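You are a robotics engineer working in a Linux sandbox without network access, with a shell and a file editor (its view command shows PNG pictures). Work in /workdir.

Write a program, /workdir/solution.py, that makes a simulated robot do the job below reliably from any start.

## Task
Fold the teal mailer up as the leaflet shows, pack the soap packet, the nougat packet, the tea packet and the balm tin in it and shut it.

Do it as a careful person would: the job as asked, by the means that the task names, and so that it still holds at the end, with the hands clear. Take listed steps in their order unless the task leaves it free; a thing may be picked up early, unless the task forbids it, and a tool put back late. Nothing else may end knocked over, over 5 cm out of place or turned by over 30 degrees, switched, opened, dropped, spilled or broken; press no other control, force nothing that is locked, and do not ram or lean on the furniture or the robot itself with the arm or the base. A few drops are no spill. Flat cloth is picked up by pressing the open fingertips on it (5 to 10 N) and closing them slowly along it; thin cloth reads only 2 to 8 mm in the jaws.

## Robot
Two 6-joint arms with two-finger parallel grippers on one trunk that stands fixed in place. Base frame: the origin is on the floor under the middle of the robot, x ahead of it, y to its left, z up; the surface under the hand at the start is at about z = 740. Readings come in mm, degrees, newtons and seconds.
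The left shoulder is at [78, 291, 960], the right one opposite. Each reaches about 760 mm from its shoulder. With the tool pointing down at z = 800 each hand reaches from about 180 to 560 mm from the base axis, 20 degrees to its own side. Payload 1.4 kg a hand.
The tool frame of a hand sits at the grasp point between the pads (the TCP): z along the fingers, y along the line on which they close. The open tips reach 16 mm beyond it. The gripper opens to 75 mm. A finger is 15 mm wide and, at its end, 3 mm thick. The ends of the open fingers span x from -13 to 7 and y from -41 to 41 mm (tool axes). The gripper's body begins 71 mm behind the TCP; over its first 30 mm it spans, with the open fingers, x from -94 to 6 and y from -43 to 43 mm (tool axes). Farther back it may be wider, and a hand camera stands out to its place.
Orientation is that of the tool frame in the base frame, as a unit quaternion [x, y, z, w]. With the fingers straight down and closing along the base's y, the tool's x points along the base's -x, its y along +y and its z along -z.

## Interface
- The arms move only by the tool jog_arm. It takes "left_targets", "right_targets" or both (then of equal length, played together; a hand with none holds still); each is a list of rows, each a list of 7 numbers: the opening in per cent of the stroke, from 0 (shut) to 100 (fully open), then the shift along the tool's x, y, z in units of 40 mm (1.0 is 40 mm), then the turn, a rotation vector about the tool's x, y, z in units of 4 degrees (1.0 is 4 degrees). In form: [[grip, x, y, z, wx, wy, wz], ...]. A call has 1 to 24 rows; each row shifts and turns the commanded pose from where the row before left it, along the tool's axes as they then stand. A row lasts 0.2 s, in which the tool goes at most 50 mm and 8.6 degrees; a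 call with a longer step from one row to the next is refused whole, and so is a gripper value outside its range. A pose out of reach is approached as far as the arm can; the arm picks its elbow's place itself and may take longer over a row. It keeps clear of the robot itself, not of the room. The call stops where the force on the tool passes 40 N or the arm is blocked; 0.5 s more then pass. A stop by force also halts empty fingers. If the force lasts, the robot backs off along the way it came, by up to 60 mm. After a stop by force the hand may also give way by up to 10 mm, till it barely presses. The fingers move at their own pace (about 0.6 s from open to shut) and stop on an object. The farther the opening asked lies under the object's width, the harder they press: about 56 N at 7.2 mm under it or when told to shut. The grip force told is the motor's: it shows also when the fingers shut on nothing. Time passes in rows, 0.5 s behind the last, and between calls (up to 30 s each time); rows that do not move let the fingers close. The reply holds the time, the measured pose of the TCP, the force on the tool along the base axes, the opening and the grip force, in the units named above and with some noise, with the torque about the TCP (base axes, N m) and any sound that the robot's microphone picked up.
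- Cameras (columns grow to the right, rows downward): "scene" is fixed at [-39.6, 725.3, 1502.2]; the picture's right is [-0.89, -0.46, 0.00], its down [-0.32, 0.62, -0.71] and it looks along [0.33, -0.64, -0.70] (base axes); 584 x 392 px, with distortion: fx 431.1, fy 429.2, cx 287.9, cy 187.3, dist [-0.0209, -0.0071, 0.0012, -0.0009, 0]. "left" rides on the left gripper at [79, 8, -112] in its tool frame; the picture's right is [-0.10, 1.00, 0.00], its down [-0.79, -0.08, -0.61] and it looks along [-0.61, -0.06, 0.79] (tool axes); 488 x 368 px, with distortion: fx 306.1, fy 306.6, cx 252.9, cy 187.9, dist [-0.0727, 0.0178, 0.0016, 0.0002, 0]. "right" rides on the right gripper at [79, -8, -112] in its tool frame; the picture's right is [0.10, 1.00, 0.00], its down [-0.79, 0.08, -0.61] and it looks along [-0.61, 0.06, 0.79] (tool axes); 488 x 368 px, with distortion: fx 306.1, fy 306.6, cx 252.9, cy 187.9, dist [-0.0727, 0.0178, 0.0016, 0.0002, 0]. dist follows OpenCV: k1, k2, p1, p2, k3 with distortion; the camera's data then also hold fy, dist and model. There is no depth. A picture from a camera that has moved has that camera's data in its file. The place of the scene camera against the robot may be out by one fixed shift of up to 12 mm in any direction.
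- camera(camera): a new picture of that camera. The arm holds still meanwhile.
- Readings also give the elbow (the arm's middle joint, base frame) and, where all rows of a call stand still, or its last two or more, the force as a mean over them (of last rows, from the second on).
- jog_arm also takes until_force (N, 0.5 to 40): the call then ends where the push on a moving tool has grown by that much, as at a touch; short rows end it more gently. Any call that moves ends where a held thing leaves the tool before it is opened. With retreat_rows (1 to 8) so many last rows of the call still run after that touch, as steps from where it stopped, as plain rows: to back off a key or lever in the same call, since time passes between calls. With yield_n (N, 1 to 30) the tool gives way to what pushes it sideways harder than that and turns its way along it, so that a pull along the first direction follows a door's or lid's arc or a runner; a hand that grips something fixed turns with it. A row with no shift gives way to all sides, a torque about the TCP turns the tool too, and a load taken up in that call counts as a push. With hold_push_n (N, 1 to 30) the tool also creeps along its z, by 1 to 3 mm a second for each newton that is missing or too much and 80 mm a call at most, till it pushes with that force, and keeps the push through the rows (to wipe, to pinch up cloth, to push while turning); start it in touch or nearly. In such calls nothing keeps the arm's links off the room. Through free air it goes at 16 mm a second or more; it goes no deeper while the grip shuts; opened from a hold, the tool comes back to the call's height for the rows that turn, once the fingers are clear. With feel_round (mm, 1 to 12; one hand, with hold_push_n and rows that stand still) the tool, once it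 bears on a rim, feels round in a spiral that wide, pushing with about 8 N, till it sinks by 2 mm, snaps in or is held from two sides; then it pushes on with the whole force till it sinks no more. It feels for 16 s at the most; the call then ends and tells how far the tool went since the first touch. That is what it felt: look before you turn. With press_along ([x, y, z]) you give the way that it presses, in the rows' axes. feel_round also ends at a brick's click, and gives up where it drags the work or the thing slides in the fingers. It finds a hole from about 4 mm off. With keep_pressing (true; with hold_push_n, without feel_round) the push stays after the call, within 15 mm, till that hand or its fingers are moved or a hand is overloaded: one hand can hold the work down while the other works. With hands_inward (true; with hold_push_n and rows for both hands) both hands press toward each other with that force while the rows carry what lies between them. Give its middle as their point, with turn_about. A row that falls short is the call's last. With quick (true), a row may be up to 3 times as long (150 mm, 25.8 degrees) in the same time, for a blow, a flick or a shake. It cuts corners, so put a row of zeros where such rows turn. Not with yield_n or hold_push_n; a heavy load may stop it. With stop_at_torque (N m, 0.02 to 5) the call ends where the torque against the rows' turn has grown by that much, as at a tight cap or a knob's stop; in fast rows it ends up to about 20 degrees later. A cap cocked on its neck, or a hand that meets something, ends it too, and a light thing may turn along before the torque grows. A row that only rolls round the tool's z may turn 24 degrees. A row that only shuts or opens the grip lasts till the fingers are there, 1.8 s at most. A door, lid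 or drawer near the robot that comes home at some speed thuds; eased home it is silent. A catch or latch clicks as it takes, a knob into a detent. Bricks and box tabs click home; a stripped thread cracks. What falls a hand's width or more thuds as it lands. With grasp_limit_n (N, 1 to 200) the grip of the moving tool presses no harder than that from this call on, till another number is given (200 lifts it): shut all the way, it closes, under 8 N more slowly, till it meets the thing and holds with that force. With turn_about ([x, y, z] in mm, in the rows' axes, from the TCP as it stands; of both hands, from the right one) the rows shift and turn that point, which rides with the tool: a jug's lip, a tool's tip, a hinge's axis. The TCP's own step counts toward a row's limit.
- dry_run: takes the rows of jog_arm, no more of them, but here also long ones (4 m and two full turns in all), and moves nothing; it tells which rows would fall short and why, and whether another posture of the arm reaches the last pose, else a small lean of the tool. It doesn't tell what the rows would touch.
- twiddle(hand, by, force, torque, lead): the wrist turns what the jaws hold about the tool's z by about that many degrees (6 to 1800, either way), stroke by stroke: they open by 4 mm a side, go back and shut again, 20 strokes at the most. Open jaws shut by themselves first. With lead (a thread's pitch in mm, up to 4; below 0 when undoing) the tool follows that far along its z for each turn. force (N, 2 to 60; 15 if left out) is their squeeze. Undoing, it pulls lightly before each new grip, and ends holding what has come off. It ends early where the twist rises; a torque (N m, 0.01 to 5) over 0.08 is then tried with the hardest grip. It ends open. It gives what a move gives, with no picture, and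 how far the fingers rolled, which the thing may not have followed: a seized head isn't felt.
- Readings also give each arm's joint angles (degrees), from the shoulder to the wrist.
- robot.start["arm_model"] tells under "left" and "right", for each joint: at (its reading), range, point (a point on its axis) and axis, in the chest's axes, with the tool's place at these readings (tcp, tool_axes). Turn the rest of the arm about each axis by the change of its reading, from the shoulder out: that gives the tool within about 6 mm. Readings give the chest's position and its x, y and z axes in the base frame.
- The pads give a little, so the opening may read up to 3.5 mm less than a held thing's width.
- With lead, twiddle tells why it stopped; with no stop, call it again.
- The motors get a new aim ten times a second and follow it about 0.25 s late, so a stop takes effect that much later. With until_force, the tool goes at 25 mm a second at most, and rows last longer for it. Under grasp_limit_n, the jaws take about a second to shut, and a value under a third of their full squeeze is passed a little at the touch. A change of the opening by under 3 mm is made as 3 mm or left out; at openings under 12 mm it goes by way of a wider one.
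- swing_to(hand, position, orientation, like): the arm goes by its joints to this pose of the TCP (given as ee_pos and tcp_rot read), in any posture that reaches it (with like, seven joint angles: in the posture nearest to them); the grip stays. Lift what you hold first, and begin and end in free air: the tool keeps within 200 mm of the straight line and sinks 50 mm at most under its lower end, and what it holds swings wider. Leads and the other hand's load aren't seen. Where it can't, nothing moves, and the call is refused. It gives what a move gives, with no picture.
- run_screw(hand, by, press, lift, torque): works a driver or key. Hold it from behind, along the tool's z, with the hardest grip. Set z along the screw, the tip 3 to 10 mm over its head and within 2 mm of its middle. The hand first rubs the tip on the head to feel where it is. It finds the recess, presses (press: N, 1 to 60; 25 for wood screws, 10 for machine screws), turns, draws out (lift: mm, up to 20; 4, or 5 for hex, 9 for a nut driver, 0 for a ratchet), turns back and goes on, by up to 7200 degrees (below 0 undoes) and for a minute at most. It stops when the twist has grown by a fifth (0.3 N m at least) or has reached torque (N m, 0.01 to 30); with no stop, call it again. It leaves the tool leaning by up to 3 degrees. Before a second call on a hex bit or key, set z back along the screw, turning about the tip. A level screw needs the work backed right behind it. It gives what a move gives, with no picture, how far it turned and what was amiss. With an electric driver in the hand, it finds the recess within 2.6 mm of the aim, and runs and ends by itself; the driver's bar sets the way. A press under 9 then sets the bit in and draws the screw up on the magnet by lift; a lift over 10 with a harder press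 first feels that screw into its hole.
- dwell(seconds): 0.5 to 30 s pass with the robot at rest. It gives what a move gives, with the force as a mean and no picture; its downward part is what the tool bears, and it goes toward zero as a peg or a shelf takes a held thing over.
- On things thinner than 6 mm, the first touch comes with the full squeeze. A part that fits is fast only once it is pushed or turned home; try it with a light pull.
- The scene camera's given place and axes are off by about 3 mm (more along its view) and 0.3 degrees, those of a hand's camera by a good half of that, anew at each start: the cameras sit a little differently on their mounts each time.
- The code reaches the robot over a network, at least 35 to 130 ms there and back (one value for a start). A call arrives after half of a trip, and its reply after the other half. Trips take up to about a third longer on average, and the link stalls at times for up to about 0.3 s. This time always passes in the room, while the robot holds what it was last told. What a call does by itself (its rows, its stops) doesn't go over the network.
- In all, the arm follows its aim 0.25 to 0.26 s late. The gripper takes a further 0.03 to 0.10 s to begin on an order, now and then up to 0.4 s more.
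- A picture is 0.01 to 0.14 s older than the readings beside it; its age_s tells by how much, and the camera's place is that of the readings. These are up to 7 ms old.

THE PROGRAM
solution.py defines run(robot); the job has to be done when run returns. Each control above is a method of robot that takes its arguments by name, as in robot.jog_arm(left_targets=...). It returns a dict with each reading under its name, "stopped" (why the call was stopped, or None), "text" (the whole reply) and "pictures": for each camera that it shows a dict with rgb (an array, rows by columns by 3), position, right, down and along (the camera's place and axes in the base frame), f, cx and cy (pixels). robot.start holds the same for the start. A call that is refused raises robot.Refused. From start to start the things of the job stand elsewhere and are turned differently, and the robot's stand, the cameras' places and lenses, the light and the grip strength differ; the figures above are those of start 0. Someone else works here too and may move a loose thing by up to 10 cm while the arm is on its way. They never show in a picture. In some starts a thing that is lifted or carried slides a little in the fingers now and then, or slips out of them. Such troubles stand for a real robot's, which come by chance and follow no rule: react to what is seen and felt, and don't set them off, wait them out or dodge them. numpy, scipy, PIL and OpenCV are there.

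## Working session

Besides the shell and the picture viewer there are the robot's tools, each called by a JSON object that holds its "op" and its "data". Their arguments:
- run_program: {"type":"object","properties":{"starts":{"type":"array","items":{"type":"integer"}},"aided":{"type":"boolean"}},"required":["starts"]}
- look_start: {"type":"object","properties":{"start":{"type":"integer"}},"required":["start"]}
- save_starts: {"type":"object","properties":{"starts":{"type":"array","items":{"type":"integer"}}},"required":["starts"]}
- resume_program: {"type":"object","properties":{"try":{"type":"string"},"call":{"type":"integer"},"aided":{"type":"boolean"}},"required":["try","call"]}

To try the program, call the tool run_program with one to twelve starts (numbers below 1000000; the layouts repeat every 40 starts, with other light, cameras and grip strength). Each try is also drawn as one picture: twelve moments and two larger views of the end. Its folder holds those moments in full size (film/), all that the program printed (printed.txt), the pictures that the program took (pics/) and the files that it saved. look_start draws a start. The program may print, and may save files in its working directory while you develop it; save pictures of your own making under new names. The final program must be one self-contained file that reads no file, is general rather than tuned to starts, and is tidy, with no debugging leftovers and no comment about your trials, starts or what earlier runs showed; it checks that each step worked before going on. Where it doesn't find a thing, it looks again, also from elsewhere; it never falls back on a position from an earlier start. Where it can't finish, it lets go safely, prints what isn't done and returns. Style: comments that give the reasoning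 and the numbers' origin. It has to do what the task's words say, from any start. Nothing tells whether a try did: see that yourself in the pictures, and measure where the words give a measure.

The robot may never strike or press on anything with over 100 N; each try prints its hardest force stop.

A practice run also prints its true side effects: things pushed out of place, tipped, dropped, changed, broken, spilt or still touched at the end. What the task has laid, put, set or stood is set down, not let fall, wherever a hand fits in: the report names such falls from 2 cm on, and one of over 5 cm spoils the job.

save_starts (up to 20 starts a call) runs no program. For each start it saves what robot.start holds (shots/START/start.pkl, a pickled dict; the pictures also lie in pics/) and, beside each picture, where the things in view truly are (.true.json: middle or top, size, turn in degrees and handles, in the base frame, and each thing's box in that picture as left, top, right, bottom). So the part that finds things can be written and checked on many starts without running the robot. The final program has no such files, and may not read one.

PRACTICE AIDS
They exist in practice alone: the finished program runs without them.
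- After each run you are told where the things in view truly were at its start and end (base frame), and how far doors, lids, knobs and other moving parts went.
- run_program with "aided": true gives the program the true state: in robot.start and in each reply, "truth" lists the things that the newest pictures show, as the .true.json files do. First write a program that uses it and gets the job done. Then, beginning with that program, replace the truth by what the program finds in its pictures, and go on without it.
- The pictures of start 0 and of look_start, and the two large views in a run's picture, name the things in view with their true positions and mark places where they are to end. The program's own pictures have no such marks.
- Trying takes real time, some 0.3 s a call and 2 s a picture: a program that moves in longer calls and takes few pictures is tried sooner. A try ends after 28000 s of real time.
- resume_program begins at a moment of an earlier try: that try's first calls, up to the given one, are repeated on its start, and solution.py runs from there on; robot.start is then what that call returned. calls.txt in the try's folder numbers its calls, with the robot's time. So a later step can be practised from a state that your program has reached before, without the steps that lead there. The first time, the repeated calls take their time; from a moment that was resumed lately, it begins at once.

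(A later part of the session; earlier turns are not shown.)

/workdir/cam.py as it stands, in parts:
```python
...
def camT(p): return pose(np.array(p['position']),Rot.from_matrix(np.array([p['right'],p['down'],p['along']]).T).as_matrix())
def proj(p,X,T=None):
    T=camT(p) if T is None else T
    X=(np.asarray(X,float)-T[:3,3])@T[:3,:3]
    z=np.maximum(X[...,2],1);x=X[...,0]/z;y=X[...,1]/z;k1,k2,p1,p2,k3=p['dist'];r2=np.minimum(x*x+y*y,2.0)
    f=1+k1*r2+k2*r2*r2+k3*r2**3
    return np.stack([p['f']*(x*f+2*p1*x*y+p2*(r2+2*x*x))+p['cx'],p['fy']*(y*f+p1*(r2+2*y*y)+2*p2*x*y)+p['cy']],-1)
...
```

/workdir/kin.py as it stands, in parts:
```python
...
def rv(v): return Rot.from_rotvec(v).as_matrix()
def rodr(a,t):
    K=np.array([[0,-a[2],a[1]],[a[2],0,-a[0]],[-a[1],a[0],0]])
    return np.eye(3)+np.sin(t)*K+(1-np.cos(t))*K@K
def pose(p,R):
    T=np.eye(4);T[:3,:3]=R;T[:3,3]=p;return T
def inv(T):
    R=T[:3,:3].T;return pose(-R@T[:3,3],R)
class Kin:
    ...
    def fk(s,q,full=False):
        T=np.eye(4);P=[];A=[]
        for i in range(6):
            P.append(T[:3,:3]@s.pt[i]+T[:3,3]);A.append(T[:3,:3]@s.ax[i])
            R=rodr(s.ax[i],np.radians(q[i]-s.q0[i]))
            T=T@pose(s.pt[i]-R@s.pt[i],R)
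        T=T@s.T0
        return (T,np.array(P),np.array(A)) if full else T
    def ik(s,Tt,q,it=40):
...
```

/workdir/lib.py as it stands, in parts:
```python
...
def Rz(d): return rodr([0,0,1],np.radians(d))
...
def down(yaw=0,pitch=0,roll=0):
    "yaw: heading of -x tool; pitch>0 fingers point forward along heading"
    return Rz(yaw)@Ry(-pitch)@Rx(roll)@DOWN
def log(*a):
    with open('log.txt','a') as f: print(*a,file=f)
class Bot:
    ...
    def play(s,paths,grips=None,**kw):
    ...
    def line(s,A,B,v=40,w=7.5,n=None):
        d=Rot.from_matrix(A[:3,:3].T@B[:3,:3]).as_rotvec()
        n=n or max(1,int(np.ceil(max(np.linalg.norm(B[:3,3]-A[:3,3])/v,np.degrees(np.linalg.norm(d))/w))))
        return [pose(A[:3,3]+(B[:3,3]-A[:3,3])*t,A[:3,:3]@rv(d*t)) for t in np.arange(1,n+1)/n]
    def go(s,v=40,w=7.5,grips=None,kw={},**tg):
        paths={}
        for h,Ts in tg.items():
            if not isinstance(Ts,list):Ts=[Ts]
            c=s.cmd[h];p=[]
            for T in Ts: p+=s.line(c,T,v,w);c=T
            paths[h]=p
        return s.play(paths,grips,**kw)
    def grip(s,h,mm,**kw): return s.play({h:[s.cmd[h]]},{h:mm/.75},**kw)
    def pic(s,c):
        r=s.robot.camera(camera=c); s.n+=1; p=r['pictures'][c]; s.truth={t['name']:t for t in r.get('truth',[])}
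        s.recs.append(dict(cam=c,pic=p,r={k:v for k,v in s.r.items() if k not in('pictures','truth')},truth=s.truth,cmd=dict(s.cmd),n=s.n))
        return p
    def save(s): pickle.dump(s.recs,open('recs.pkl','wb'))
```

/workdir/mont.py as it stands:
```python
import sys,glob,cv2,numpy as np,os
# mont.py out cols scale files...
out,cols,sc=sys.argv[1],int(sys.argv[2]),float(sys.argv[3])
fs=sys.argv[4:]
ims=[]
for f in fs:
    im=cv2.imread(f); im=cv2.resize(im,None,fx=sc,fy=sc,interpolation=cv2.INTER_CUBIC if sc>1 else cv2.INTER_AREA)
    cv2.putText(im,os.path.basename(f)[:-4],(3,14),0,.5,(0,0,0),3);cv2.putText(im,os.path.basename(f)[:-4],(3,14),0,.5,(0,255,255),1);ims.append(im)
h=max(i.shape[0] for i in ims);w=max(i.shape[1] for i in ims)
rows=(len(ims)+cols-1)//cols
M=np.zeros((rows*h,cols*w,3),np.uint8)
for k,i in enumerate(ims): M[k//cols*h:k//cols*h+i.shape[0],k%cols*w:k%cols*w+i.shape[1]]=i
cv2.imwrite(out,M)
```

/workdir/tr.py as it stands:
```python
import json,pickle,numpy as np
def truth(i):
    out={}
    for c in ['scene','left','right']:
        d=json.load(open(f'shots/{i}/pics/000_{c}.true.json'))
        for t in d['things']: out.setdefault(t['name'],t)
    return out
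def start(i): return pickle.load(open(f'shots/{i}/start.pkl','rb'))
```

View /workdir/v/a.png

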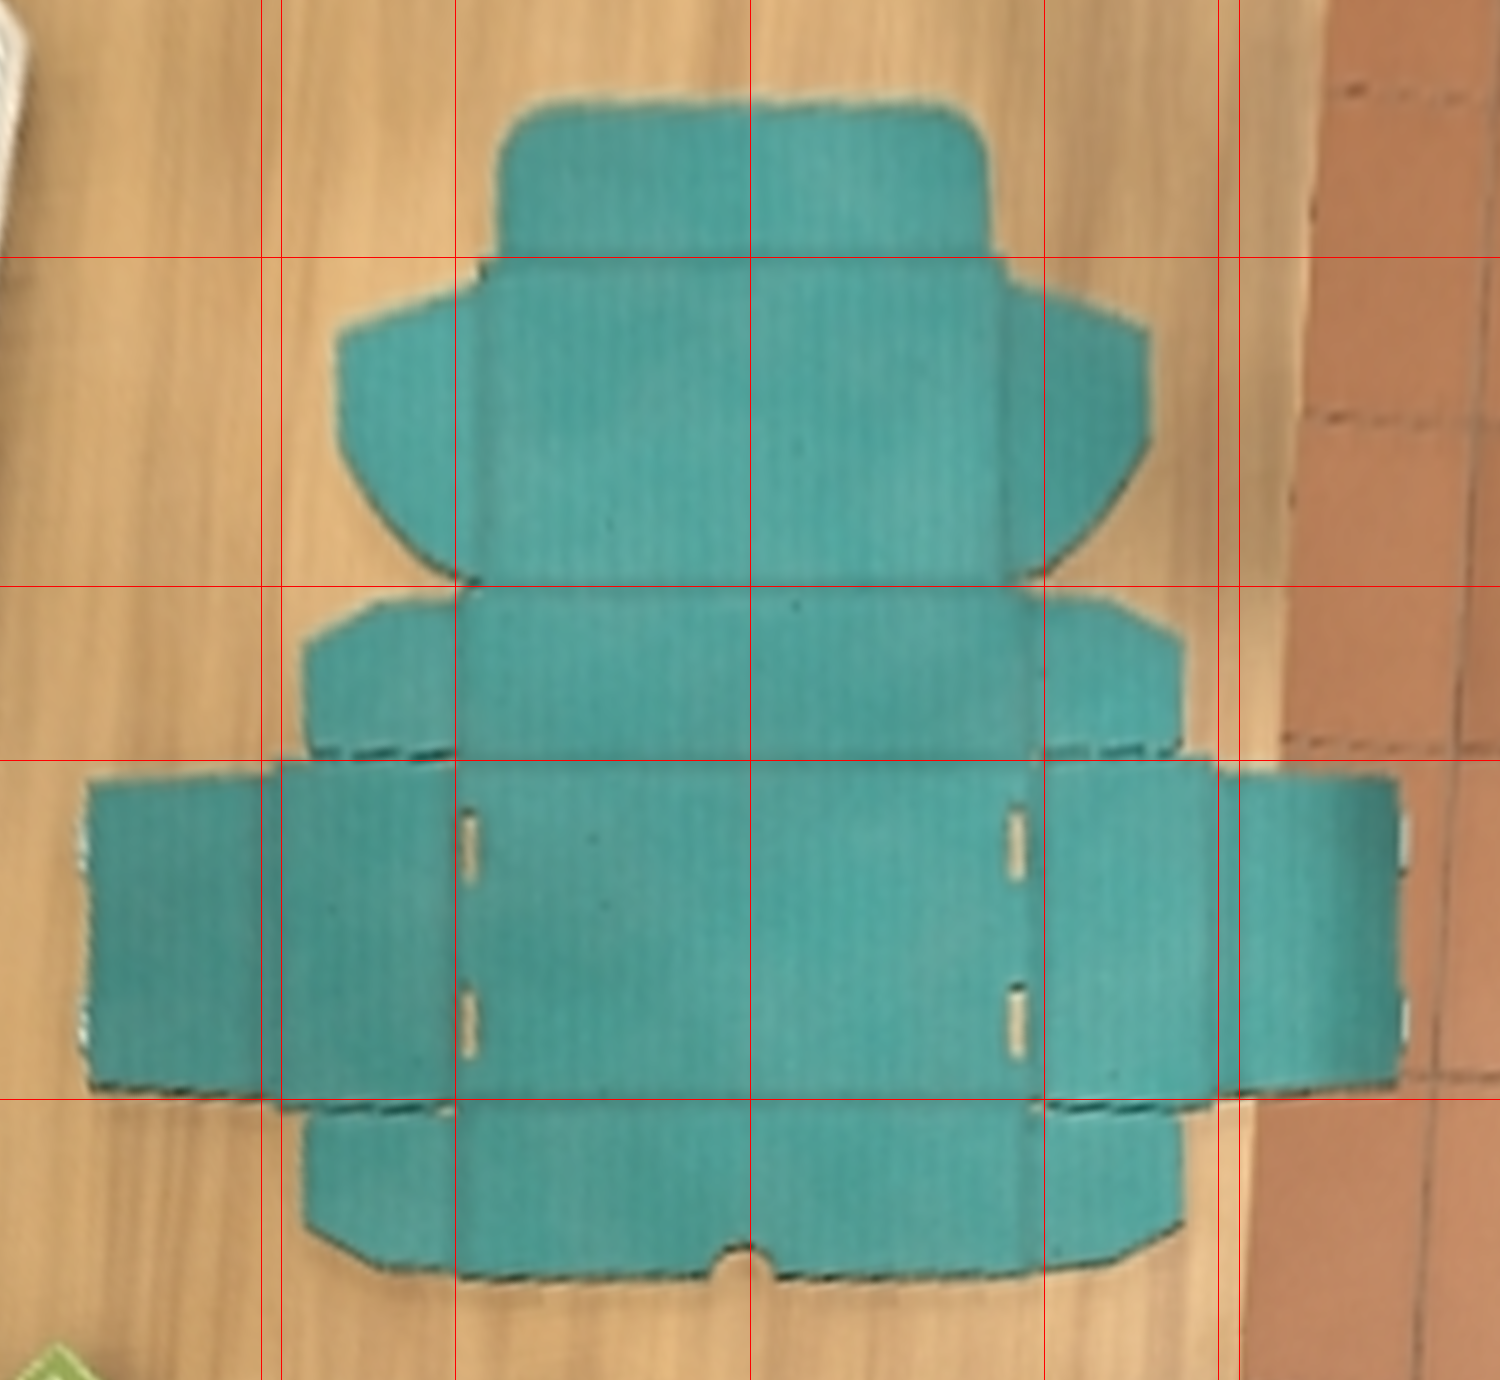

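```bash
cd /workdir; cat > fit0.py <<'E'
from cam import *
import pickle
from scipy import ndimage as ndi
from scipy.optimize import least_squares
np.set_printoptions(precision=1,suppress=True,linewidth=150)
HALF=[(0,-104.5),(7,-107.5),(10.5,-114.5),(95,-114.5),(122,-111),(146,-98),(146,-60),(146,-57.5),(156.3,-57.5),(163,-54),(219,-51),(219,51),(163,54),(156.3,57.5),(146,57.5),(146,60),(146,98),(122,110),(95,112),(95,114.6),(87,116),(100,120),(112,130),(125,148),(135,165),(135,200),(87,216),(87,224.3),(82,224.3),(82,258),(80,267),(73,274),(64,276),(0,276)]
OUT=np.array(HALF+[(-x,y) for x,y in HALF[-2:0:-1]],float)
def samples(poly,step=4):
    P=[];N=[]
    for a,b in zip(poly,np.roll(poly,-1,0)):
        L=np.linalg.norm(b-a);n=int(L/step)
        if L<8: continue
        for t in (np.arange(n)+.5)/n: P.append(a+t*(b-a));N.append([(b-a)[1]/L,-(b-a)[0]/L])
    return np.array(P),np.array(N)
def classes(rgb):
    f=cv2.GaussianBlur(rgb.astype(np.float32),(0,0),.7);R,G,B=f[...,0],f[...,1],f[...,2]
    t=((G+B)/2-R)/(R+G+B+30)
    teal=t>.07; wood=(t<-.08)&(R>70)
    return t,teal,wood
def fit(p,T0,dbg=None):
    t,teal,wood=classes(p['rgb'])
    P,N=samples(OUT);P3=np.c_[P,np.full(len(P),3.)];N3=np.c_[N,np.zeros(len(P))]
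    T=T0.copy();h,w=t.shape
    for rng in [45,45,30,30,20,12,8,5,3,3]:
        uv=proj(p,P3,T);tg=proj(p,P3+np.c_[-N[:,1],N[:,0],0*N[:,0]]*.5,T)-uv;tg/=np.linalg.norm(tg,axis=1)[:,None]+1e-9
        n=np.c_[tg[:,1],-tg[:,0]];n*=np.sign(((proj(p,P3+N3*.5,T)-uv)*n).sum(1))[:,None]
        s=np.arange(-rng-3,rng+3.1,.5);Q=(uv[:,None]+n[:,None]*s[None,:,None]).astype(np.float32)
        g=lambda im:cv2.remap(im.astype(np.float32),Q[...,0],Q[...,1],cv2.INTER_LINEAR,borderValue=0)
        a,b=g(teal),g(wood);lum=g(p['rgb'][...,0])
        ok=(a[:,:-12]>.5)&(b[:,12:]>.5)
        gr=np.zeros_like(lum);gr[:,1:-1]=lum[:,2:]-lum[:,:-2];gr=gr[:,6:-6]*ok
        sc=gr/(1+(s[6:-6]/rng)**2);k=sc.argmax(1);good=sc.max(1)>3
        # subpixel
        wv=np.clip(gr,0,None)**2*(np.abs(np.arange(gr.shape[1])[None]-k[:,None])<=3);d=(wv*s[6:-6]).sum(1)/(wv.sum(1)+1e-9)
        tgt=uv+n*d[:,None]
        if good.sum()<15: return None,0,0
        ctr=T[:3,3]
        Pz=P3.copy();Pz[((ctr-P3)*N3).sum(1)>0,2]=0
        def mk(x): return pose(T[:3,3]+x[:3],rv(x[3:]/200)@T[:3,:3])
        def res(x):
            Tn=mk(x)
            return np.r_[((proj(p,Pz[good],Tn)-tgt[good])*n[good]).sum(1),(Tn[:3,3]-T0[:3,3])*(.3 if rng>10 else .02)]
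        r=least_squares(res,np.zeros(6),loss='cauchy',f_scale=max(.5,rng/8));T=mk(r.x)
    e=r.fun[:-3]
    if dbg is not None:
        im=cv2.resize(p['rgb'],None,fx=2,fy=2)
        for u,gd in zip(proj(p,P3,T),good): cv2.circle(im,tuple((u*2+.5).astype(int).tolist()),1,(255,0,0) if gd else(0,0,255),-1)
        dbg.append(im)
    fit.last=(P[good],N[good],e,np.linalg.norm(proj(p,P3+N3,T)-proj(p,P3,T),axis=1)[good])
    return T,good.sum(),np.median(np.abs(e))
if __name__=='__main__':
    P=np.load('truepose.npy')[1]
    B=pose([P[0],P[1],740],rodr([0,0,1],P[2]))
    R=pickle.load(open('runs/003_start1/recs.pkl','rb'));dbg=[]
    for r in R[:1]+R[4:]:
        p=r['pic'];T0=inv(B)@camT(p);T,n,e=fit(p,T0,dbg)
        if T is None: continue
        D=B@T@inv(camT(p));tcp=np.array(r['r']['right_ee_pos'])
        print(n,round(e,2),'dtcp',D[:3,:3]@tcp+D[:3,3]-tcp,'rot',Rot.from_matrix(D[:3,:3]).as_rotvec(degrees=True),np.array(r['r']['right_joint angles'])[J])
    cv2.imwrite('v/a.png',np.vstack([np.hstack(dbg[1:3]),np.hstack(dbg[3:5])])[...,::-1])
E
python3 fit0.py
```

```text
355 0.18 dtcp [-3.2 -1.2 -1.6] rot [ 0.  -0.2 -0. ] [-44.2  -5.5 105.3  80.1  89.8 -14.1]
284 0.37 dtcp [5.6 2.5 3.1] rot [ 1.3 -1.5  4.2] [21.5 28.9 79.  79.  90.6 -1.3]
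180 0.23 dtcp [4.8 5.  2.3] rot [ 1.9 -1.   4.3] [37.5 39.6 61.5 85.4 91.5 -4.9]
142 0.34 dtcp [3.8 3.9 3.3] rot [ 0.6 -0.9  5. ] [ 37.3  17.9 118.   41.5  91.1  -5.3]
168 0.19 dtcp [1.2 3.4 4.9] rot [ 0.1 -1.7  4.5] [25.2 32.8 94.  50.1 90.5 22.2]
127 0.25 dtcp [2.9 6.3 3.5] rot [ 0.9 -1.1  4.4] [ 33.7  29.5 100.1  47.7  90.7 -58.8]
130 0.24 dtcp [-1.   2.9  3.6] rot [-0.5 -1.9  4.6] [ 21.   26.7 104.5  45.9  90.2  78.1]
125 0.21 dtcp [0.7 1.2 4.6] rot [-0.4 -1.8  4. ] [22.3 48.3 77.4 41.3 90.4  0. ]
95 0.26 dtcp [3.2 3.4 4.2] rot [ 0.3 -1.9  4. ] [ 15.8  22.9 125.2  29.   90.   -6.7]
99 0.19 dtcp [1.8 3.3 5.2] rot [ 0.8 -1.4  4.4] [44.6 38.4 97.9 40.8 91.  21.7]
54 0.27 dtcp [1.  6.1 3.5] rot [ 2.1 -1.   3.4] [ 52.4  37.1 101.5  39.4  91.7 -50.2]
97 0.18 dtcp [3.6 6.9 0.4] rot [ 2.  -0.6  4.3] [ 40.3  60.6  42.8  87.4  93.7 -19.8]
91 0.1 dtcp [-0.9  5.1  7. ] rot [-0.8 -3.5  3.4] [ 33.5  34.  120.5  -9.6  74.1 -21.7]
77 0.15 dtcp [1.2 6.9 5.4] rot [ 1.8 -3.1  3.5] [  30.    47.4   88.9   48.    57.3 -113.2]
```

```bash
cd /workdir; cat >> lib.py <<'E'
def feasible(b,h,Ts,q=None,marg=3):
    k=b.kin[h];q=b.q(h) if q is None else q
    for T in Ts:
        q,e=k.ik(T,q)
        if e>.5 or (q<k.rng[:,0]+marg).any() or (q>k.rng[:,1]-marg).any() or q[2]<32: return None
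    return q
def boxtrue(truth):
    M={'':(0,0),'back wall':(0,85.8),'front wall':(0,-85),'lid':(0,169.7),'tuck flap':(0,250)}
    m=truth['teal mailer'];return pose([*m['centre'][:2],740],Rz(m['yaw']))
E
cat > solution.py <<'E'
import sys; sys.path.insert(0,'/workdir')
from lib import *
def run(robot):
    b=Bot(robot);rng=np.random.default_rng(1)
    park=dict(left=pose([200,450,1000],down(30)),right=pose([200,-450,1000],down(-30)))
    b.go(**park)
    b.pic('scene');B=boxtrue(b.truth)
    for h in H:
        sg=1 if h=='left' else -1
        n=0
        for it in range(3000):
            p=B[:3,3]+B[:3,:3]@[rng.uniform(-130,130),rng.uniform(-80,180),rng.uniform(50,170)]
            az=np.degrees(np.arctan2(p[1]-300*sg,p[0]-60))
            R=rv(np.radians([*rng.uniform(-30,30,2),0]))@down(az+rng.uniform(-100,100),rng.uniform(-20,10))
            T=pose(p,R)
            if -R[2,2]<.75 or p[0]<220: continue
            path=b.line(b.cmd[h],T)
            if n==0: path=b.line(b.cmd[h],pose([300,100*sg,950],down(-30*sg)))+b.line(pose([300,100*sg,950],down(-30*sg)),T)
            if feasible(b,h,path) is None: continue
            b.play({h:path+[T]});b.pic(h);n+=1
            if n>=30:break
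        b.go(**{h:[pose([300,100*sg,950],down(-30*sg)),park[h]]})
    b.save()
E
```

```text
(no output)
```

{"op": "run_program", "data": {"starts": [8,11], "aided": true}}

```text
start 8: the program ran to its end; ended at 190 s after 124 calls; force stops 0; side effects: none; picture: runs/004_start8/film.png
truly, at the start (base frame, mm): teal mailer middle [376.0, -87.0, 741.0], turned -10.0 degrees; soap packet middle [225.0, 265.0, 751.0], turned -72.0 degrees; teal mailer inside top [376.0, -83.0, 743.0], turned -10.0 degrees; nougat packet middle [215.0, 170.0, 750.0], turned 69.0 degrees; tea packet middle [242.0, -246.0, 751.0], turned 179.0 degrees; balm tin middle [375.0, -298.0, 751.0], turned 119.0 degrees; teal mailer left lid wing middle [299.0, 100.0, 741.0], turned to 0.0 degrees (shut 90.0, open 0.0); teal mailer lid middle [405.0, 80.0, 741.0], turned to -0.0 degrees (shut 90.0, open 0.0); teal mailer left back ear middle [273.0, 17.0, 741.0], turned to 0.0 degrees (shut 90.0, open 0.0); teal mailer tuck flap middle [419.0, 159.0, 741.0], turned to -0.0 degrees (shut 90.0, open 0.0); teal mailer back wall middle [391.0, -2.0, 741.0], turned to -0.0 degrees (shut 90.0, open 0.0); teal mailer left outer wall middle [250.0, -64.0, 741.0], turned to -0.0 degrees (shut 90.0, open 0.0); teal mailer left front ear middle [243.0, -148.0, 741.0], turned to -0.0 degrees (shut 90.0, open 0.0); teal mailer left wall top middle [218.0, -59.0, 741.0], turned to 0.0 degrees (shut 90.0, open 0.0); teal mailer front wall middle [361.0, -171.0, 741.0], turned to 0.0 degrees (shut 90.0, open 0.0); teal mailer left inner wall middle [187.0, -53.0, 741.0], turned to 0.0 degrees (shut 90.0, open 0.0)
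truly, at the end (base frame, mm): teal mailer middle [376.0, -87.0, 741.0], turned -10.0 degrees; soap packet middle [225.0, 265.0, 751.0], turned -72.0 degrees; teal mailer inside top [376.0, -83.0, 743.0], turned -10.0 degrees; nougat packet middle [215.0, 170.0, 750.0], turned 69.0 degrees; tea packet middle [242.0, -246.0, 751.0], turned 179.0 degrees; balm tin middle [375.0, -298.0, 751.0], turned 119.0 degrees; teal mailer left front ear middle [243.0, -148.0, 741.0], turned to -0.0 degrees (shut 90.0, open 0.0); teal mailer front wall middle [361.0, -171.0, 741.0], turned to 0.0 degrees (shut 90.0, open 0.0); teal mailer left lid wing middle [299.0, 100.0, 741.0], turned to 0.0 degrees (shut 90.0, open 0.0); teal mailer tuck flap middle [419.0, 159.0, 741.0], turned to -0.0 degrees (shut 90.0, open 0.0)
truly, parts that move: teal mailer left lid wing turns from 90 (shut) to 0 (open) degrees: 0 at the start, 0 to 0 on the way, 0 at the end; teal mailer lid turns from 90 (shut) to 0 (open) degrees: -0 at the start, -0 to -0 on the way, -0 at the end; teal mailer left back ear turns from 90 (shut) to 0 (open) degrees: 0 at the start, 0 to 0 on the way, 0 at the end; teal mailer tuck flap turns from 90 (shut) to 0 (open) degrees: -0 at the start, -0 to -0 on the way, -0 at the end; teal mailer back wall turns from 90 (shut) to 0 (open) degrees: -0 at the start, -0 to -0 on the way, -0 at the end; teal mailer left outer wall turns from 90 (shut) to 0 (open) degrees: -0 at the start, -0 to -0 on the way, -0 at the end; teal mailer left front ear turns from 90 (shut) to 0 (open) degrees: -0 at the start, -0 to -0 on the way, -0 at the end; teal mailer left wall top turns from 90 (shut) to 0 (open) degrees: 0 at the start, 0 to 0 on the way, 0 at the end

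start 11: the program ran to its end; ended at 198 s after 125 calls; force stops 0; side effects: none; picture: runs/004_start11/film.png
truly, at the start (base frame, mm): teal mailer middle [408.0, 15.0, 741.0], turned -169.0 degrees; soap packet middle [311.0, 223.0, 751.0], turned 16.0 degrees; teal mailer inside top [409.0, 11.0, 743.0], turned -169.0 degrees; nougat packet middle [434.0, 221.0, 750.0], turned 96.0 degrees; tea packet middle [304.0, -332.0, 751.0], turned -11.0 degrees; balm tin middle [568.0, -292.0, 751.0], turned 71.0 degrees; teal mailer right lid wing middle [335.0, -173.0, 741.0], turned to 0.0 degrees (shut 90.0, open 0.0); teal mailer lid middle [441.0, -151.0, 741.0], turned to -0.0 degrees (shut 90.0, open 0.0); teal mailer right back ear middle [307.0, -90.0, 741.0], turned to 0.0 degrees (shut 90.0, open 0.0); teal mailer tuck flap middle [457.0, -230.0, 741.0], turned to -0.0 degrees (shut 90.0, open 0.0); teal mailer back wall middle [425.0, -69.0, 741.0], turned to -0.0 degrees (shut 90.0, open 0.0); teal mailer right front ear middle [275.0, 75.0, 741.0], turned to -0.0 degrees (shut 90.0, open 0.0); teal mailer front wall middle [392.0, 99.0, 741.0], turned to 0.0 degrees (shut 90.0, open 0.0); teal mailer right outer wall middle [283.0, -9.0, 741.0], turned to -0.0 degrees (shut 90.0, open 0.0); teal mailer right wall top middle [252.0, -16.0, 741.0], turned to 0.0 degrees (shut 90.0, open 0.0); teal mailer left lid wing middle [548.0, -131.0, 741.0], turned to 0.0 degrees (shut 90.0, open 0.0)
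truly, at the end (base frame, mm): teal mailer middle [408.0, 15.0, 741.0], turned -169.0 degrees; soap packet middle [311.0, 223.0, 751.0], turned 16.0 degrees; teal mailer inside top [409.0, 11.0, 743.0], turned -169.0 degrees; nougat packet middle [434.0, 221.0, 750.0], turned 96.0 degrees; tea packet middle [304.0, -332.0, 751.0], turned -11.0 degrees; balm tin middle [568.0, -292.0, 751.0], turned 71.0 degrees; teal mailer right lid wing middle [335.0, -173.0, 741.0], turned to 0.0 degrees (shut 90.0, open 0.0); teal mailer tuck flap middle [457.0, -230.0, 741.0], turned to -0.0 degrees (shut 90.0, open 0.0)
truly, parts that move: teal mailer right lid wing turns from 90 (shut) to 0 (open) degrees: 0 at the start, 0 to 0 on the way, 0 at the end; teal mailer lid turns from 90 (shut) to 0 (open) degrees: -0 at the start, -0 to -0 on the way, -0 at the end; teal mailer right back ear turns from 90 (shut) to 0 (open) degrees: 0 at the start, 0 to 0 on the way, 0 at the end; teal mailer tuck flap turns from 90 (shut) to 0 (open) degrees: -0 at the start, -0 to -0 on the way, -0 at the end; teal mailer back wall turns from 90 (shut) to 0 (open) degrees: -0 at the start, -0 to -0 on the way, -0 at the end; teal mailer right front ear turns from 90 (shut) to 0 (open) degrees: -0 at the start, -0 to -0 on the way, -0 at the end; teal mailer front wall turns from 90 (shut) to 0 (open) degrees: 0 at the start, 0 to 0 on the way, 0 at the end; teal mailer right outer wall turns from 90 (shut) to 0 (open) degrees: -0 at the start, -0 to -0 on the way, -0 at the end
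```

```bash
cd /workdir; cat > cal0.py <<'E'
from fit0 import *
import fit0
from tr import start
Pt=np.load('truepose.npy');out={};acc=[]
for s in [8,11]:
    P=Pt[s];B=pose([P[0],P[1],740],rodr([0,0,1],P[2]))
    R=pickle.load(open(f'runs/004_start{s}/recs.pkl','rb'))
    for r in R[1:]:
        p=r['pic'];T0=inv(B)@camT(p);T,n,e=fit(p,T0)
        if T is None: continue
        h=r['cam'];Tt=pose(r['r'][h+'_ee_pos'],Rot.from_quat(r['r'][h+'_tcp_rot']).as_matrix())
        out.setdefault((s,h),[]).append(dict(q=np.array(r['r'][h+'_joint angles'])[J],Tt=Tt,C=camT(p),Ct=B@T,n=n,e=e,cmd=r['cmd'][h],F=r['r'][h+'_force']))
        if n>120: acc.append(fit.last)
pickle.dump(out,open('cal0.pkl','wb'))
P,N,e,sc=[np.concatenate(x) for x in zip(*acc)]
d=-e/sc
for a,b in zip(HALF[:-1],HALF[1:]):
    a=np.array(a,float);b=np.array(b,float);L=np.linalg.norm(b-a);o=[]
    for sg in(1,-1):
        Q=P*[sg,1];t=(Q-a)@(b-a)/L**2;m=(t>0)&(t<1)&(np.abs((Q-a)@[(b-a)[1],-(b-a)[0]])/L<.01)
        o+= [round(float(np.median(d[m&k])),1) if (m&k).sum()>3 else None for k in(t<.5,t>=.5)]
    if L>8:print(a,b,o)
E
python3 cal0.py
```

```text
[  10.5 -114.5] [  95.  -114.5] [0.1, 0.1, 0.1, 0.0]
[  95.  -114.5] [ 122. -111.] [-1.3, -0.5, -1.2, -0.5]
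[ 122. -111.] [146. -98.] [-0.2, -0.3, -0.2, -0.4]
[146. -98.] [146. -60.] [0.6, 0.3, 0.7, 0.5]
[146.  -57.5] [156.3 -57.5] [0.5, 0.4, 0.5, 0.3]
[163. -54.] [219. -51.] [-0.1, -0.0, -0.1, -0.1]
[219. -51.] [219.  51.] [-0.1, -0.2, -0.0, -0.4]
[219.  51.] [163.  54.] [-0.2, -0.2, -0.1, -0.3]
[156.3  57.5] [146.   57.5] [0.2, 0.4, -0.0, 0.2]
[146.  60.] [146.  98.] [0.2, 0.2, 0.4, 0.5]
[146.  98.] [122. 110.] [-0.7, -0.1, -0.6, -0.0]
[122. 110.] [ 95. 112.] [0.3, 0.1, 0.3, 0.2]
[ 95.  114.6] [ 87. 116.] [-1.7, None, -1.6, None]
[ 87. 116.] [100. 120.] [-1.0, -1.0, -1.1, -0.7]
[100. 120.] [112. 130.] [-0.5, -0.1, -0.3, 0.0]
[112. 130.] [125. 148.] [0.3, 0.5, 0.5, 0.7]
[125. 148.] [135. 165.] [0.7, 0.5, 0.8, 0.6]
[135. 165.] [135. 200.] [-0.0, 0.0, -0.0, -0.0]
[135. 200.] [ 87. 216.] [0.4, 0.7, 0.2, 0.5]
[ 87. 216.] [ 87.  224.3] [0.5, -0.0, 0.3, -0.1]
[ 82.  224.3] [ 82. 258.] [-0.2, -0.1, -0.2, -0.2]
[ 82. 258.] [ 80. 267.] [-0.5, -1.4, -0.6, -1.0]
[ 80. 267.] [ 73. 274.] [-1.6, -1.6, -1.4, -1.5]
[ 73. 274.] [ 64. 276.] [-1.4, -0.7, -1.3, -0.5]
[ 64. 276.] [  0. 276.] [-0.2, -0.2, -0.1, -0.1]
```

```bash
cd /workdir; python3 - <<'E'
import re
s=open('fit0.py').read()
s=re.sub(r'HALF=\[.*\]\n','HALF=[(0,-104.5),(7,-107.5),(10.5,-114.6),(95,-114.6),(95,-112.8),(122,-110.6),(146.5,-97.6),(146.5,-60),(146.5,-57.9),(156.3,-57.9),(163,-54),(218.8,-50.9),(218.8,50.9),(163,54),(156.3,57.9),(146.5,57.9),(146.5,60),(146.5,97.6),(122,110.4),(95,112.3),(95,114.6),(87,117),(99.5,120.8),(112,130),(125.5,147.6),(135,164.2),(135,200.4),(87.2,216.6),(87.2,224.3),(81.9,224.3),(81.9,256),(78.6,266.4),(72,272.6),(62,275.8),(0,275.8)]\n',s)
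open('fit0.py','w').write(s)
E
python3 cal0.py >/dev/null; cat > cal1.py <<'E'
from kin import *
import pickle
from tr import start
from scipy.optimize import least_squares
np.set_printoptions(precision=2,suppress=True,linewidth=170)
D=pickle.load(open('cal0.pkl','rb'))
def grav(k,q):
    T,P,A=k.fk(q,True)
    ms=[((P[1]+P[2])/2,1.2,2),((P[2]+P[3])/2,1.0,3),(P[3],.45,3),(P[4],.4,4),(T[:3,3]-T[:3,2]*110-T[:3,0]*40,.9,6)]
    return np.array([sum(np.cross(c-P[j],[0,0,-9.81*m])@A[j] for c,m,l in ms if j<l)/1000 for j in range(6)])
for (s,h),L in D.items():
    k=Kin(start(s),h)
    print(s,h,'fk vs read',np.max([np.linalg.norm(k.fk(d['q'])[:3,3]-d['Tt'][:3,3]) for d in L]).round(2),'cmd-meas',np.mean([d['cmd'][:3,3]-d['Tt'][:3,3] for d in L],0),np.std([d['cmd'][:3,3]-d['Tt'][:3,3] for d in L],0))
    for i,d in enumerate(L): d['dir']=np.sign(d['q']-L[i-1]['q']) if i else np.zeros(6); d['g']=grav(k,d['q'])
    L=[d for d in L if d['n']>90 and d['e']<.35]
    for mode in range(4):
        def res(x):
            r=[]
            for d in L:
                q=d['q']+x[:6]+(mode>0)*x[12:18]*d['g']+(mode==2)*x[18:24]*d['dir']+(mode==3)*x[18:24]*np.tanh(d['g']/.1)
                T=k.fk(q)@inv(k.fk(d['q']))@d['Tt'];Tm=d['Ct']@inv(inv(d['Tt'])@d['C']@pose(x[6:9],rv(np.radians(x[9:12]))))
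                r+=[*(Tm[:3,3]-T[:3,3]),*(Rot.from_matrix(Tm[:3,:3]@T[:3,:3].T).as_rotvec(degrees=True)*2)]
            return np.r_[r,x[6:9]*.3,x[9:12]*2,x[12:]*.1]
        r=least_squares(res,np.zeros(24),loss='soft_l1');e=r.fun[:6*len(L)].reshape(-1,6)
        print('  ',len(L),'rms',np.sqrt((e**2).mean(0)),'off',r.x[:6],'cam',r.x[6:12],*(['c',r.x[12:18]] if mode else []),*(['b',r.x[18:]] if mode>1 else []))
E
python3 cal1.py
```

```text
8 left fk vs read 1.04 cmd-meas [-0.04  0.64  0.73] [1.47 1.19 2.28]
   20 rms [1.72 1.41 0.8  0.61 0.77 0.45] off [ 0.3  -0.32  1.22 -1.66  0.3   2.1 ] cam [-1.21 -0.06  1.43 -0.31  0.2   0.23]
   20 rms [1.34 1.27 0.92 0.57 0.62 0.43] off [ 0.39 -1.7   0.82 -1.82  0.42  2.16] cam [-0.96 -1.07  3.34 -0.19  0.16  0.19] c [0.   0.08 0.13 0.54 0.83 2.36]
   20 rms [1.1  1.08 0.88 0.63 0.7  0.34] off [ 0.38 -1.1   0.6  -2.    0.43  2.19] cam [-0.91 -0.88  2.89 -0.19  0.16  0.18] c [ 0.    0.03  0.18  0.75  1.16 -0.15] b [-0.07  0.03 -0.1   0.07  0.05 -0.14]
   20 rms [1.36 1.2  0.9  0.59 0.61 0.42] off [ 0.39 -1.78  0.68 -1.81  0.48  2.16] cam [-1.03 -1.32  3.63 -0.2   0.12  0.17] c [0.   0.08 0.16 0.19 1.7  0.05] b [ 0.    0.    0.    0.25 -0.17  0.63]
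8 right fk vs read 0.92 cmd-meas [ 0.19 -0.34 -0.14] [1.25 1.16 2.25]
   19 rms [1.47 1.46 2.01 0.61 0.56 0.44] off [ 0.28 -1.27  2.5  -2.83  0.68  2.18] cam [-0.93  3.41 -0.14  0.1  -0.19 -0.08]
   19 rms [1.27 1.38 1.75 0.73 0.55 0.42] off [ 0.27 -3.07  1.99 -2.69  0.66  2.17] cam [-0.8   2.27  0.95  0.05 -0.18 -0.08] c [-0.    0.15  0.07  0.67  0.77  2.48]
   19 rms [1.18 1.38 1.71 0.71 0.53 0.37] off [ 0.27 -2.11  2.01 -2.86  0.67  2.18] cam [-0.87  2.93  0.22  0.03 -0.21 -0.09] c [-0.    0.07  0.08  0.61  0.69  2.17] b [-0.08  0.08 -0.06 -0.   -0.05 -0.08]
   19 rms [1.22 1.33 1.73 0.73 0.59 0.42] off [ 0.26 -2.84  2.31 -2.66  0.67  2.18] cam [-0.77  2.35  0.97  0.02 -0.15 -0.06] c [0.   0.13 0.01 0.15 0.18 0.09] b [-0.   -0.   -0.    0.23  0.12  0.74]
11 left fk vs read 0.99 cmd-meas [ 0.05  0.05 -0.19] [1.09 1.26 2.43]
   25 rms [2.21 2.86 1.51 0.53 0.82 0.41] off [-0.7   0.76 -1.31  2.62  1.83  3.57] cam [-0.37 -2.41 -1.45 -0.07 -0.28 -0.19]
   25 rms [1.69 2.74 1.56 0.85 0.51 0.39] off [-0.69  1.23 -0.96  2.41  1.68  3.58] cam [-0.06 -3.01 -1.63 -0.14 -0.16 -0.12] c [-0.   -0.03 -0.11  1.11 -1.02 -2.32]
   25 rms [1.78 1.88 1.44 0.74 0.59 0.58] off [-0.66  1.58 -1.88  2.39  1.89  3.66] cam [-0.   -1.68 -1.94 -0.23 -0.19 -0.16] c [-0.   -0.06  0.08  0.68  0.18 -6.72] b [-0.27  0.04  0.08 -0.05 -0.08 -0.01]
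   25 rms [1.71 2.72 1.56 0.86 0.51 0.38] off [-0.69  1.23 -0.93  2.4   1.69  3.59] cam [-0.06 -2.97 -1.62 -0.14 -0.16 -0.13] c [-0.   -0.03 -0.11  1.15 -0.62 -0.05] b [-0.   -0.01  0.   -0.02 -0.07 -0.61]
11 right fk vs read 0.9 cmd-meas [ 0.11 -0.04 -0.18] [1.11 0.98 1.91]
   19 rms [1.93 1.   0.82 0.62 0.54 0.37] off [ 0.83  0.33  0.03 -0.58  2.08 -2.61] cam [ 0.67  2.04  1.36 -0.21 -0.06 -0.1 ]
   19 rms [1.48 0.96 0.75 0.68 0.57 0.34] off [ 0.81  0.54 -0.81 -0.52  2.16 -2.59] cam [ 0.87  1.4   1.7  -0.23  0.03 -0.05] c [ 0.   -0.02  0.11  0.71  0.09  0.78]
   19 rms [1.19 0.56 0.75 0.67 0.54 0.29] off [ 0.85  0.78 -0.87 -0.65  2.25 -2.55] cam [ 0.63  1.4   0.83 -0.23  0.08  0.01] c [-0.   -0.03  0.11  0.86 -0.28  0.74] b [-0.14 -0.02 -0.06  0.04 -0.11 -0.01]
   19 rms [1.26 0.94 0.74 0.68 0.51 0.32] off [ 0.8   0.58 -0.58 -0.55  2.15 -2.59] cam [ 0.89  1.47  1.62 -0.26  0.05 -0.03] c [ 0.   -0.02  0.07  0.42 -4.33  0.05] b [ 0.   -0.01  0.    0.17  0.9   0.36]
```

```bash
cd /workdir; cat > solution.py <<'E'
import sys; sys.path.insert(0,'/workdir')
from lib import *
def run(robot):
    b=Bot(robot)
    # right hand looks sideways at left gripper
    b.go(left=pose([330,130,900],down(0)),right=pose([250,-230,930],down(50,0)))
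    b.go(right=pose([300,-50,830],down(90,50)))
    log(b.q('right'),b.T('right')[:3,3])
    for yaw,g in [(0,75),(-90,75),(-90,0),(-135,0),(45,0)]:
        b.go(left=pose([330,130,900],down(yaw)),grips={'left':g/.75});b.play({'left':[b.cmd['left']]*3});b.pic('right')
    b.pic('left');b.grip('left',30);b.pic('left');b.grip('left',75);b.pic('left')
    b.save()
E
```

```text
(no output)
```

{"op": "run_program", "data": {"starts": [8]}}

```text
start 8: the program ran to its end; ended at 26 s after 22 calls; force stops 0; side effects: none; picture: runs/005_start8/film.png
truly, at the start (base frame, mm): teal mailer middle [376.0, -87.0, 741.0], turned -10.0 degrees; soap packet middle [225.0, 265.0, 751.0], turned -72.0 degrees; teal mailer inside top [376.0, -83.0, 743.0], turned -10.0 degrees; nougat packet middle [215.0, 170.0, 750.0], turned 69.0 degrees; tea packet middle [242.0, -246.0, 751.0], turned 179.0 degrees; balm tin middle [375.0, -298.0, 751.0], turned 119.0 degrees; teal mailer left lid wing middle [299.0, 100.0, 741.0], turned to 0.0 degrees (shut 90.0, open 0.0); teal mailer lid middle [405.0, 80.0, 741.0], turned to -0.0 degrees (shut 90.0, open 0.0); teal mailer left back ear middle [273.0, 17.0, 741.0], turned to 0.0 degrees (shut 90.0, open 0.0); teal mailer tuck flap middle [419.0, 159.0, 741.0], turned to -0.0 degrees (shut 90.0, open 0.0); teal mailer back wall middle [391.0, -2.0, 741.0], turned to -0.0 degrees (shut 90.0, open 0.0); teal mailer left outer wall middle [250.0, -64.0, 741.0], turned to -0.0 degrees (shut 90.0, open 0.0); teal mailer left front ear middle [243.0, -148.0, 741.0], turned to -0.0 degrees (shut 90.0, open 0.0); teal mailer left wall top middle [218.0, -59.0, 741.0], turned to 0.0 degrees (shut 90.0, open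 0.0); teal mailer front wall middle [361.0, -171.0, 741.0], turned to 0.0 degrees (shut 90.0, open 0.0); teal mailer left inner wall middle [187.0, -53.0, 741.0], turned to 0.0 degrees (shut 90.0, open 0.0)
truly, at the end (base frame, mm): teal mailer middle [376.0, -87.0, 741.0], turned -10.0 degrees; soap packet middle [225.0, 265.0, 751.0], turned -72.0 degrees; nougat packet middle [215.0, 170.0, 750.0], turned 69.0 degrees; tea packet middle [242.0, -246.0, 751.0], turned 179.0 degrees; balm tin middle [375.0, -298.0, 751.0], turned 119.0 degrees; teal mailer left outer wall middle [250.0, -64.0, 741.0], turned to -0.0 degrees (shut 90.0, open 0.0); teal mailer left back ear middle [273.0, 17.0, 741.0], turned to 0.0 degrees (shut 90.0, open 0.0); teal mailer left wall top middle [218.0, -59.0, 741.0], turned to 0.0 degrees (shut 90.0, open 0.0); teal mailer back wall middle [391.0, -2.0, 741.0], turned to -0.0 degrees (shut 90.0, open 0.0); teal mailer left inner wall middle [187.0, -53.0, 741.0], turned to 0.0 degrees (shut 90.0, open 0.0); teal mailer left front ear middle [243.0, -148.0, 741.0], turned to -0.0 degrees (shut 90.0, open 0.0); teal mailer left lid wing middle [299.0, 100.0, 741.0], turned to 0.0 degrees (shut 90.0, open 0.0); teal mailer front wall middle [361.0, -171.0, 741.0], turned to 0.0 degrees (shut 90.0, open 0.0); teal mailer lid middle [405.0, 80.0, 741.0], turned to -0.0 degrees (shut 90.0, open 0.0); teal mailer tuck flap middle [419.0, 159.0, 741.0], turned to -0.0 degrees (shut 90.0, open 0.0); teal mailer right back ear middle [508.0, -25.0, 741.0], turned to 0.0 degrees (shut 90.0, open 0.0)
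truly, parts that move: teal mailer left lid wing turns from 90 (shut) to 0 (open) degrees: 0 at the start, 0 to 0 on the way, 0 at the end; teal mailer lid turns from 90 (shut) to 0 (open) degrees: -0 at the start, -0 to -0 on the way, -0 at the end; teal mailer left back ear turns from 90 (shut) to 0 (open) degrees: 0 at the start, 0 to 0 on the way, 0 at the end; teal mailer tuck flap turns from 90 (shut) to 0 (open) degrees: -0 at the start, -0 to -0 on the way, -0 at the end; teal mailer back wall turns from 90 (shut) to 0 (open) degrees: -0 at the start, -0 to -0 on the way, -0 at the end; teal mailer left outer wall turns from 90 (shut) to 0 (open) degrees: -0 at the start, -0 to -0 on the way, -0 at the end; teal mailer left front ear turns from 90 (shut) to 0 (open) degrees: -0 at the start, -0 to -0 on the way, -0 at the end; teal mailer left wall top turns from 90 (shut) to 0 (open) degrees: 0 at the start, 0 to 0 on the way, 0 at the end
```

```bash
cd /workdir; d=$(ls -d runs/*|tail -1); cat $d/log.txt; python3 mont.py v/a.png 3 1.2 $(ls $d/pics/*.png | tail -8|head -6)
```

```text
[ 32.4  11.5 139.4  -4.   50.  -44.9] [301.7 -48.3 831. ]
```

View /workdir/v/a.png

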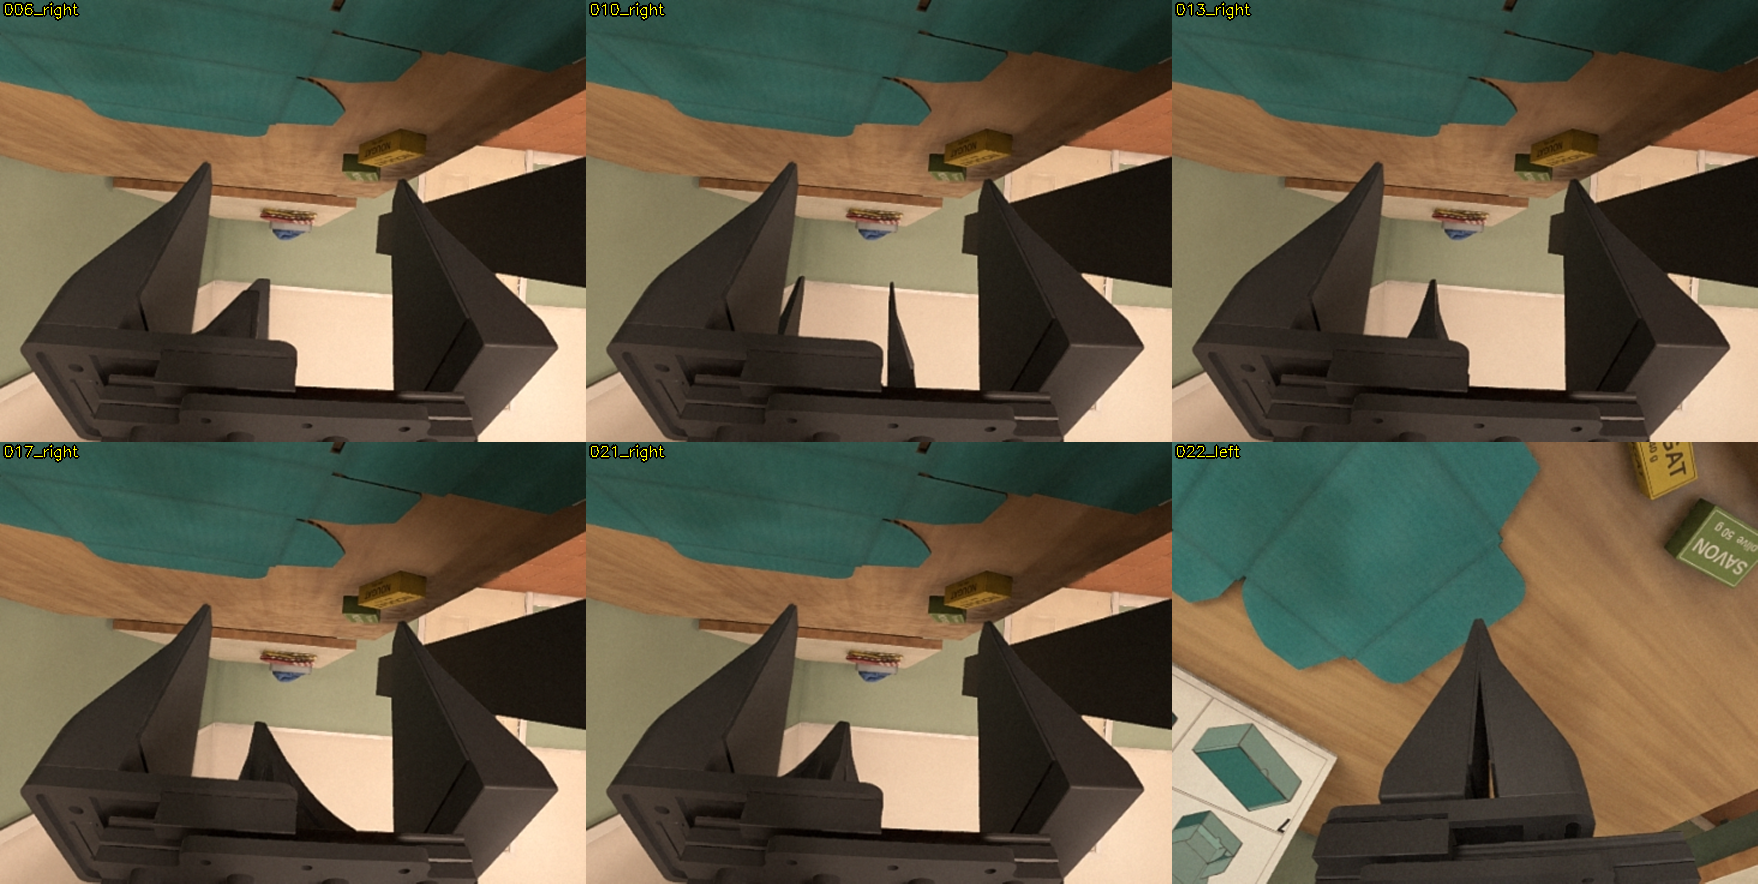

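```bash
cd /workdir; cat > solution.py <<'E'
import sys; sys.path.insert(0,'/workdir')
from lib import *
def run(robot):
    b=Bot(robot)
    b.go(left=pose([330,130,860],down(0)),right=pose([250,-230,930],down(50,0)))
    b.go(right=pose([330,-60,900],down(90,75)))
    log(b.q('right'),b.T('right')[:3,3])
    for yaw,g in [(0,75),(-90,75),(-90,0),(-135,0)]:
        b.go(left=pose([330,110,860],down(yaw)),grips={'left':g/.75});b.play({'left':[b.cmd['left']]*3});b.pic('right')
    b.save()
E
cat > last.sh <<'E'
ls -d /workdir/runs/*|tail -1
E
chmod +x last.sh
```

```text
(no output)
```

{"op": "run_program", "data": {"starts": [8]}}

```text
start 8: the program ran to its end; ended at 17 s after 14 calls; force stops 0; side effects: none; picture: runs/006_start8/film.png
truly, at the start (base frame, mm): teal mailer middle [376.0, -87.0, 741.0], turned -10.0 degrees; soap packet middle [225.0, 265.0, 751.0], turned -72.0 degrees; teal mailer inside top [376.0, -83.0, 743.0], turned -10.0 degrees; nougat packet middle [215.0, 170.0, 750.0], turned 69.0 degrees; tea packet middle [242.0, -246.0, 751.0], turned 179.0 degrees; balm tin middle [375.0, -298.0, 751.0], turned 119.0 degrees; teal mailer left lid wing middle [299.0, 100.0, 741.0], turned to 0.0 degrees (shut 90.0, open 0.0); teal mailer lid middle [405.0, 80.0, 741.0], turned to -0.0 degrees (shut 90.0, open 0.0); teal mailer left back ear middle [273.0, 17.0, 741.0], turned to 0.0 degrees (shut 90.0, open 0.0); teal mailer tuck flap middle [419.0, 159.0, 741.0], turned to -0.0 degrees (shut 90.0, open 0.0); teal mailer back wall middle [391.0, -2.0, 741.0], turned to -0.0 degrees (shut 90.0, open 0.0); teal mailer left outer wall middle [250.0, -64.0, 741.0], turned to -0.0 degrees (shut 90.0, open 0.0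); teal mailer left front ear middle [243.0, -148.0, 741.0], turned to -0.0 degrees (shut 90.0, open 0.0); teal mailer left wall top middle [218.0, -59.0, 741.0], turned to 0.0 degrees (shut 90.0, open 0.0); teal mailer front wall middle [361.0, -171.0, 741.0], turned to 0.0 degrees (shut 90.0, open 0.0); teal mailer left inner wall middle [187.0, -53.0, 741.0], turned to 0.0 degrees (shut 90.0, open 0.0)
truly, at the end (base frame, mm): teal mailer middle [376.0, -87.0, 741.0], turned -10.0 degrees; soap packet middle [225.0, 265.0, 751.0], turned -72.0 degrees; teal mailer inside top [376.0, -83.0, 743.0], turned -10.0 degrees; nougat packet middle [215.0, 170.0, 750.0], turned 69.0 degrees; tea packet middle [242.0, -246.0, 751.0], turned 179.0 degrees; balm tin middle [375.0, -298.0, 751.0], turned 119.0 degrees; teal mailer left lid wing middle [299.0, 100.0, 741.0], turned to 0.0 degrees (shut 90.0, open 0.0); teal mailer lid middle [405.0, 80.0, 741.0], turned to -0.0 degrees (shut 90.0, open 0.0); teal mailer tuck flap middle [419.0, 159.0, 741.0], turned to -0.0 degrees (shut 90.0, open 0.0); teal mailer left back ear middle [273.0, 17.0, 741.0], turned to 0.0 degrees (shut 90.0, open 0.0); teal mailer back wall middle [391.0, -2.0, 741.0], turned to -0.0 degrees (shut 90.0, open 0.0); teal mailer left outer wall middle [250.0, -64.0, 741.0], turned to -0.0 degrees (shut 90.0, open 0.0); teal mailer left wall top middle [218.0, -59.0, 741.0], turned to 0.0 degrees (shut 90.0, open 0.0); teal mailer front wall middle [361.0, -171.0, 741.0], turned to 0.0 degrees (shut 90.0, open 0.0); teal mailer left front ear middle [243.0, -148.0, 741.0], turned to -0.0 degrees (shut 90.0, open 0.0); teal mailer left inner wall middle [187.0, -53.0, 741.0], turned to 0.0 degrees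 (shut 90.0, open 0.0)
truly, parts that move: teal mailer left lid wing turns from 90 (shut) to 0 (open) degrees: 0 at the start, 0 to 0 on the way, 0 at the end; teal mailer lid turns from 90 (shut) to 0 (open) degrees: -0 at the start, -0 to -0 on the way, -0 at the end; teal mailer left back ear turns from 90 (shut) to 0 (open) degrees: 0 at the start, 0 to 0 on the way, 0 at the end; teal mailer tuck flap turns from 90 (shut) to 0 (open) degrees: -0 at the start, -0 to -0 on the way, -0 at the end; teal mailer back wall turns from 90 (shut) to 0 (open) degrees: -0 at the start, -0 to -0 on the way, -0 at the end; teal mailer left outer wall turns from 90 (shut) to 0 (open) degrees: -0 at the start, -0 to -0 on the way, -0 at the end; teal mailer left front ear turns from 90 (shut) to 0 (open) degrees: -0 at the start, -0 to -0 on the way, -0 at the end; teal mailer left wall top turns from 90 (shut) to 0 (open) degrees: 0 at the start, 0 to 0 on the way, 0 at the end
```

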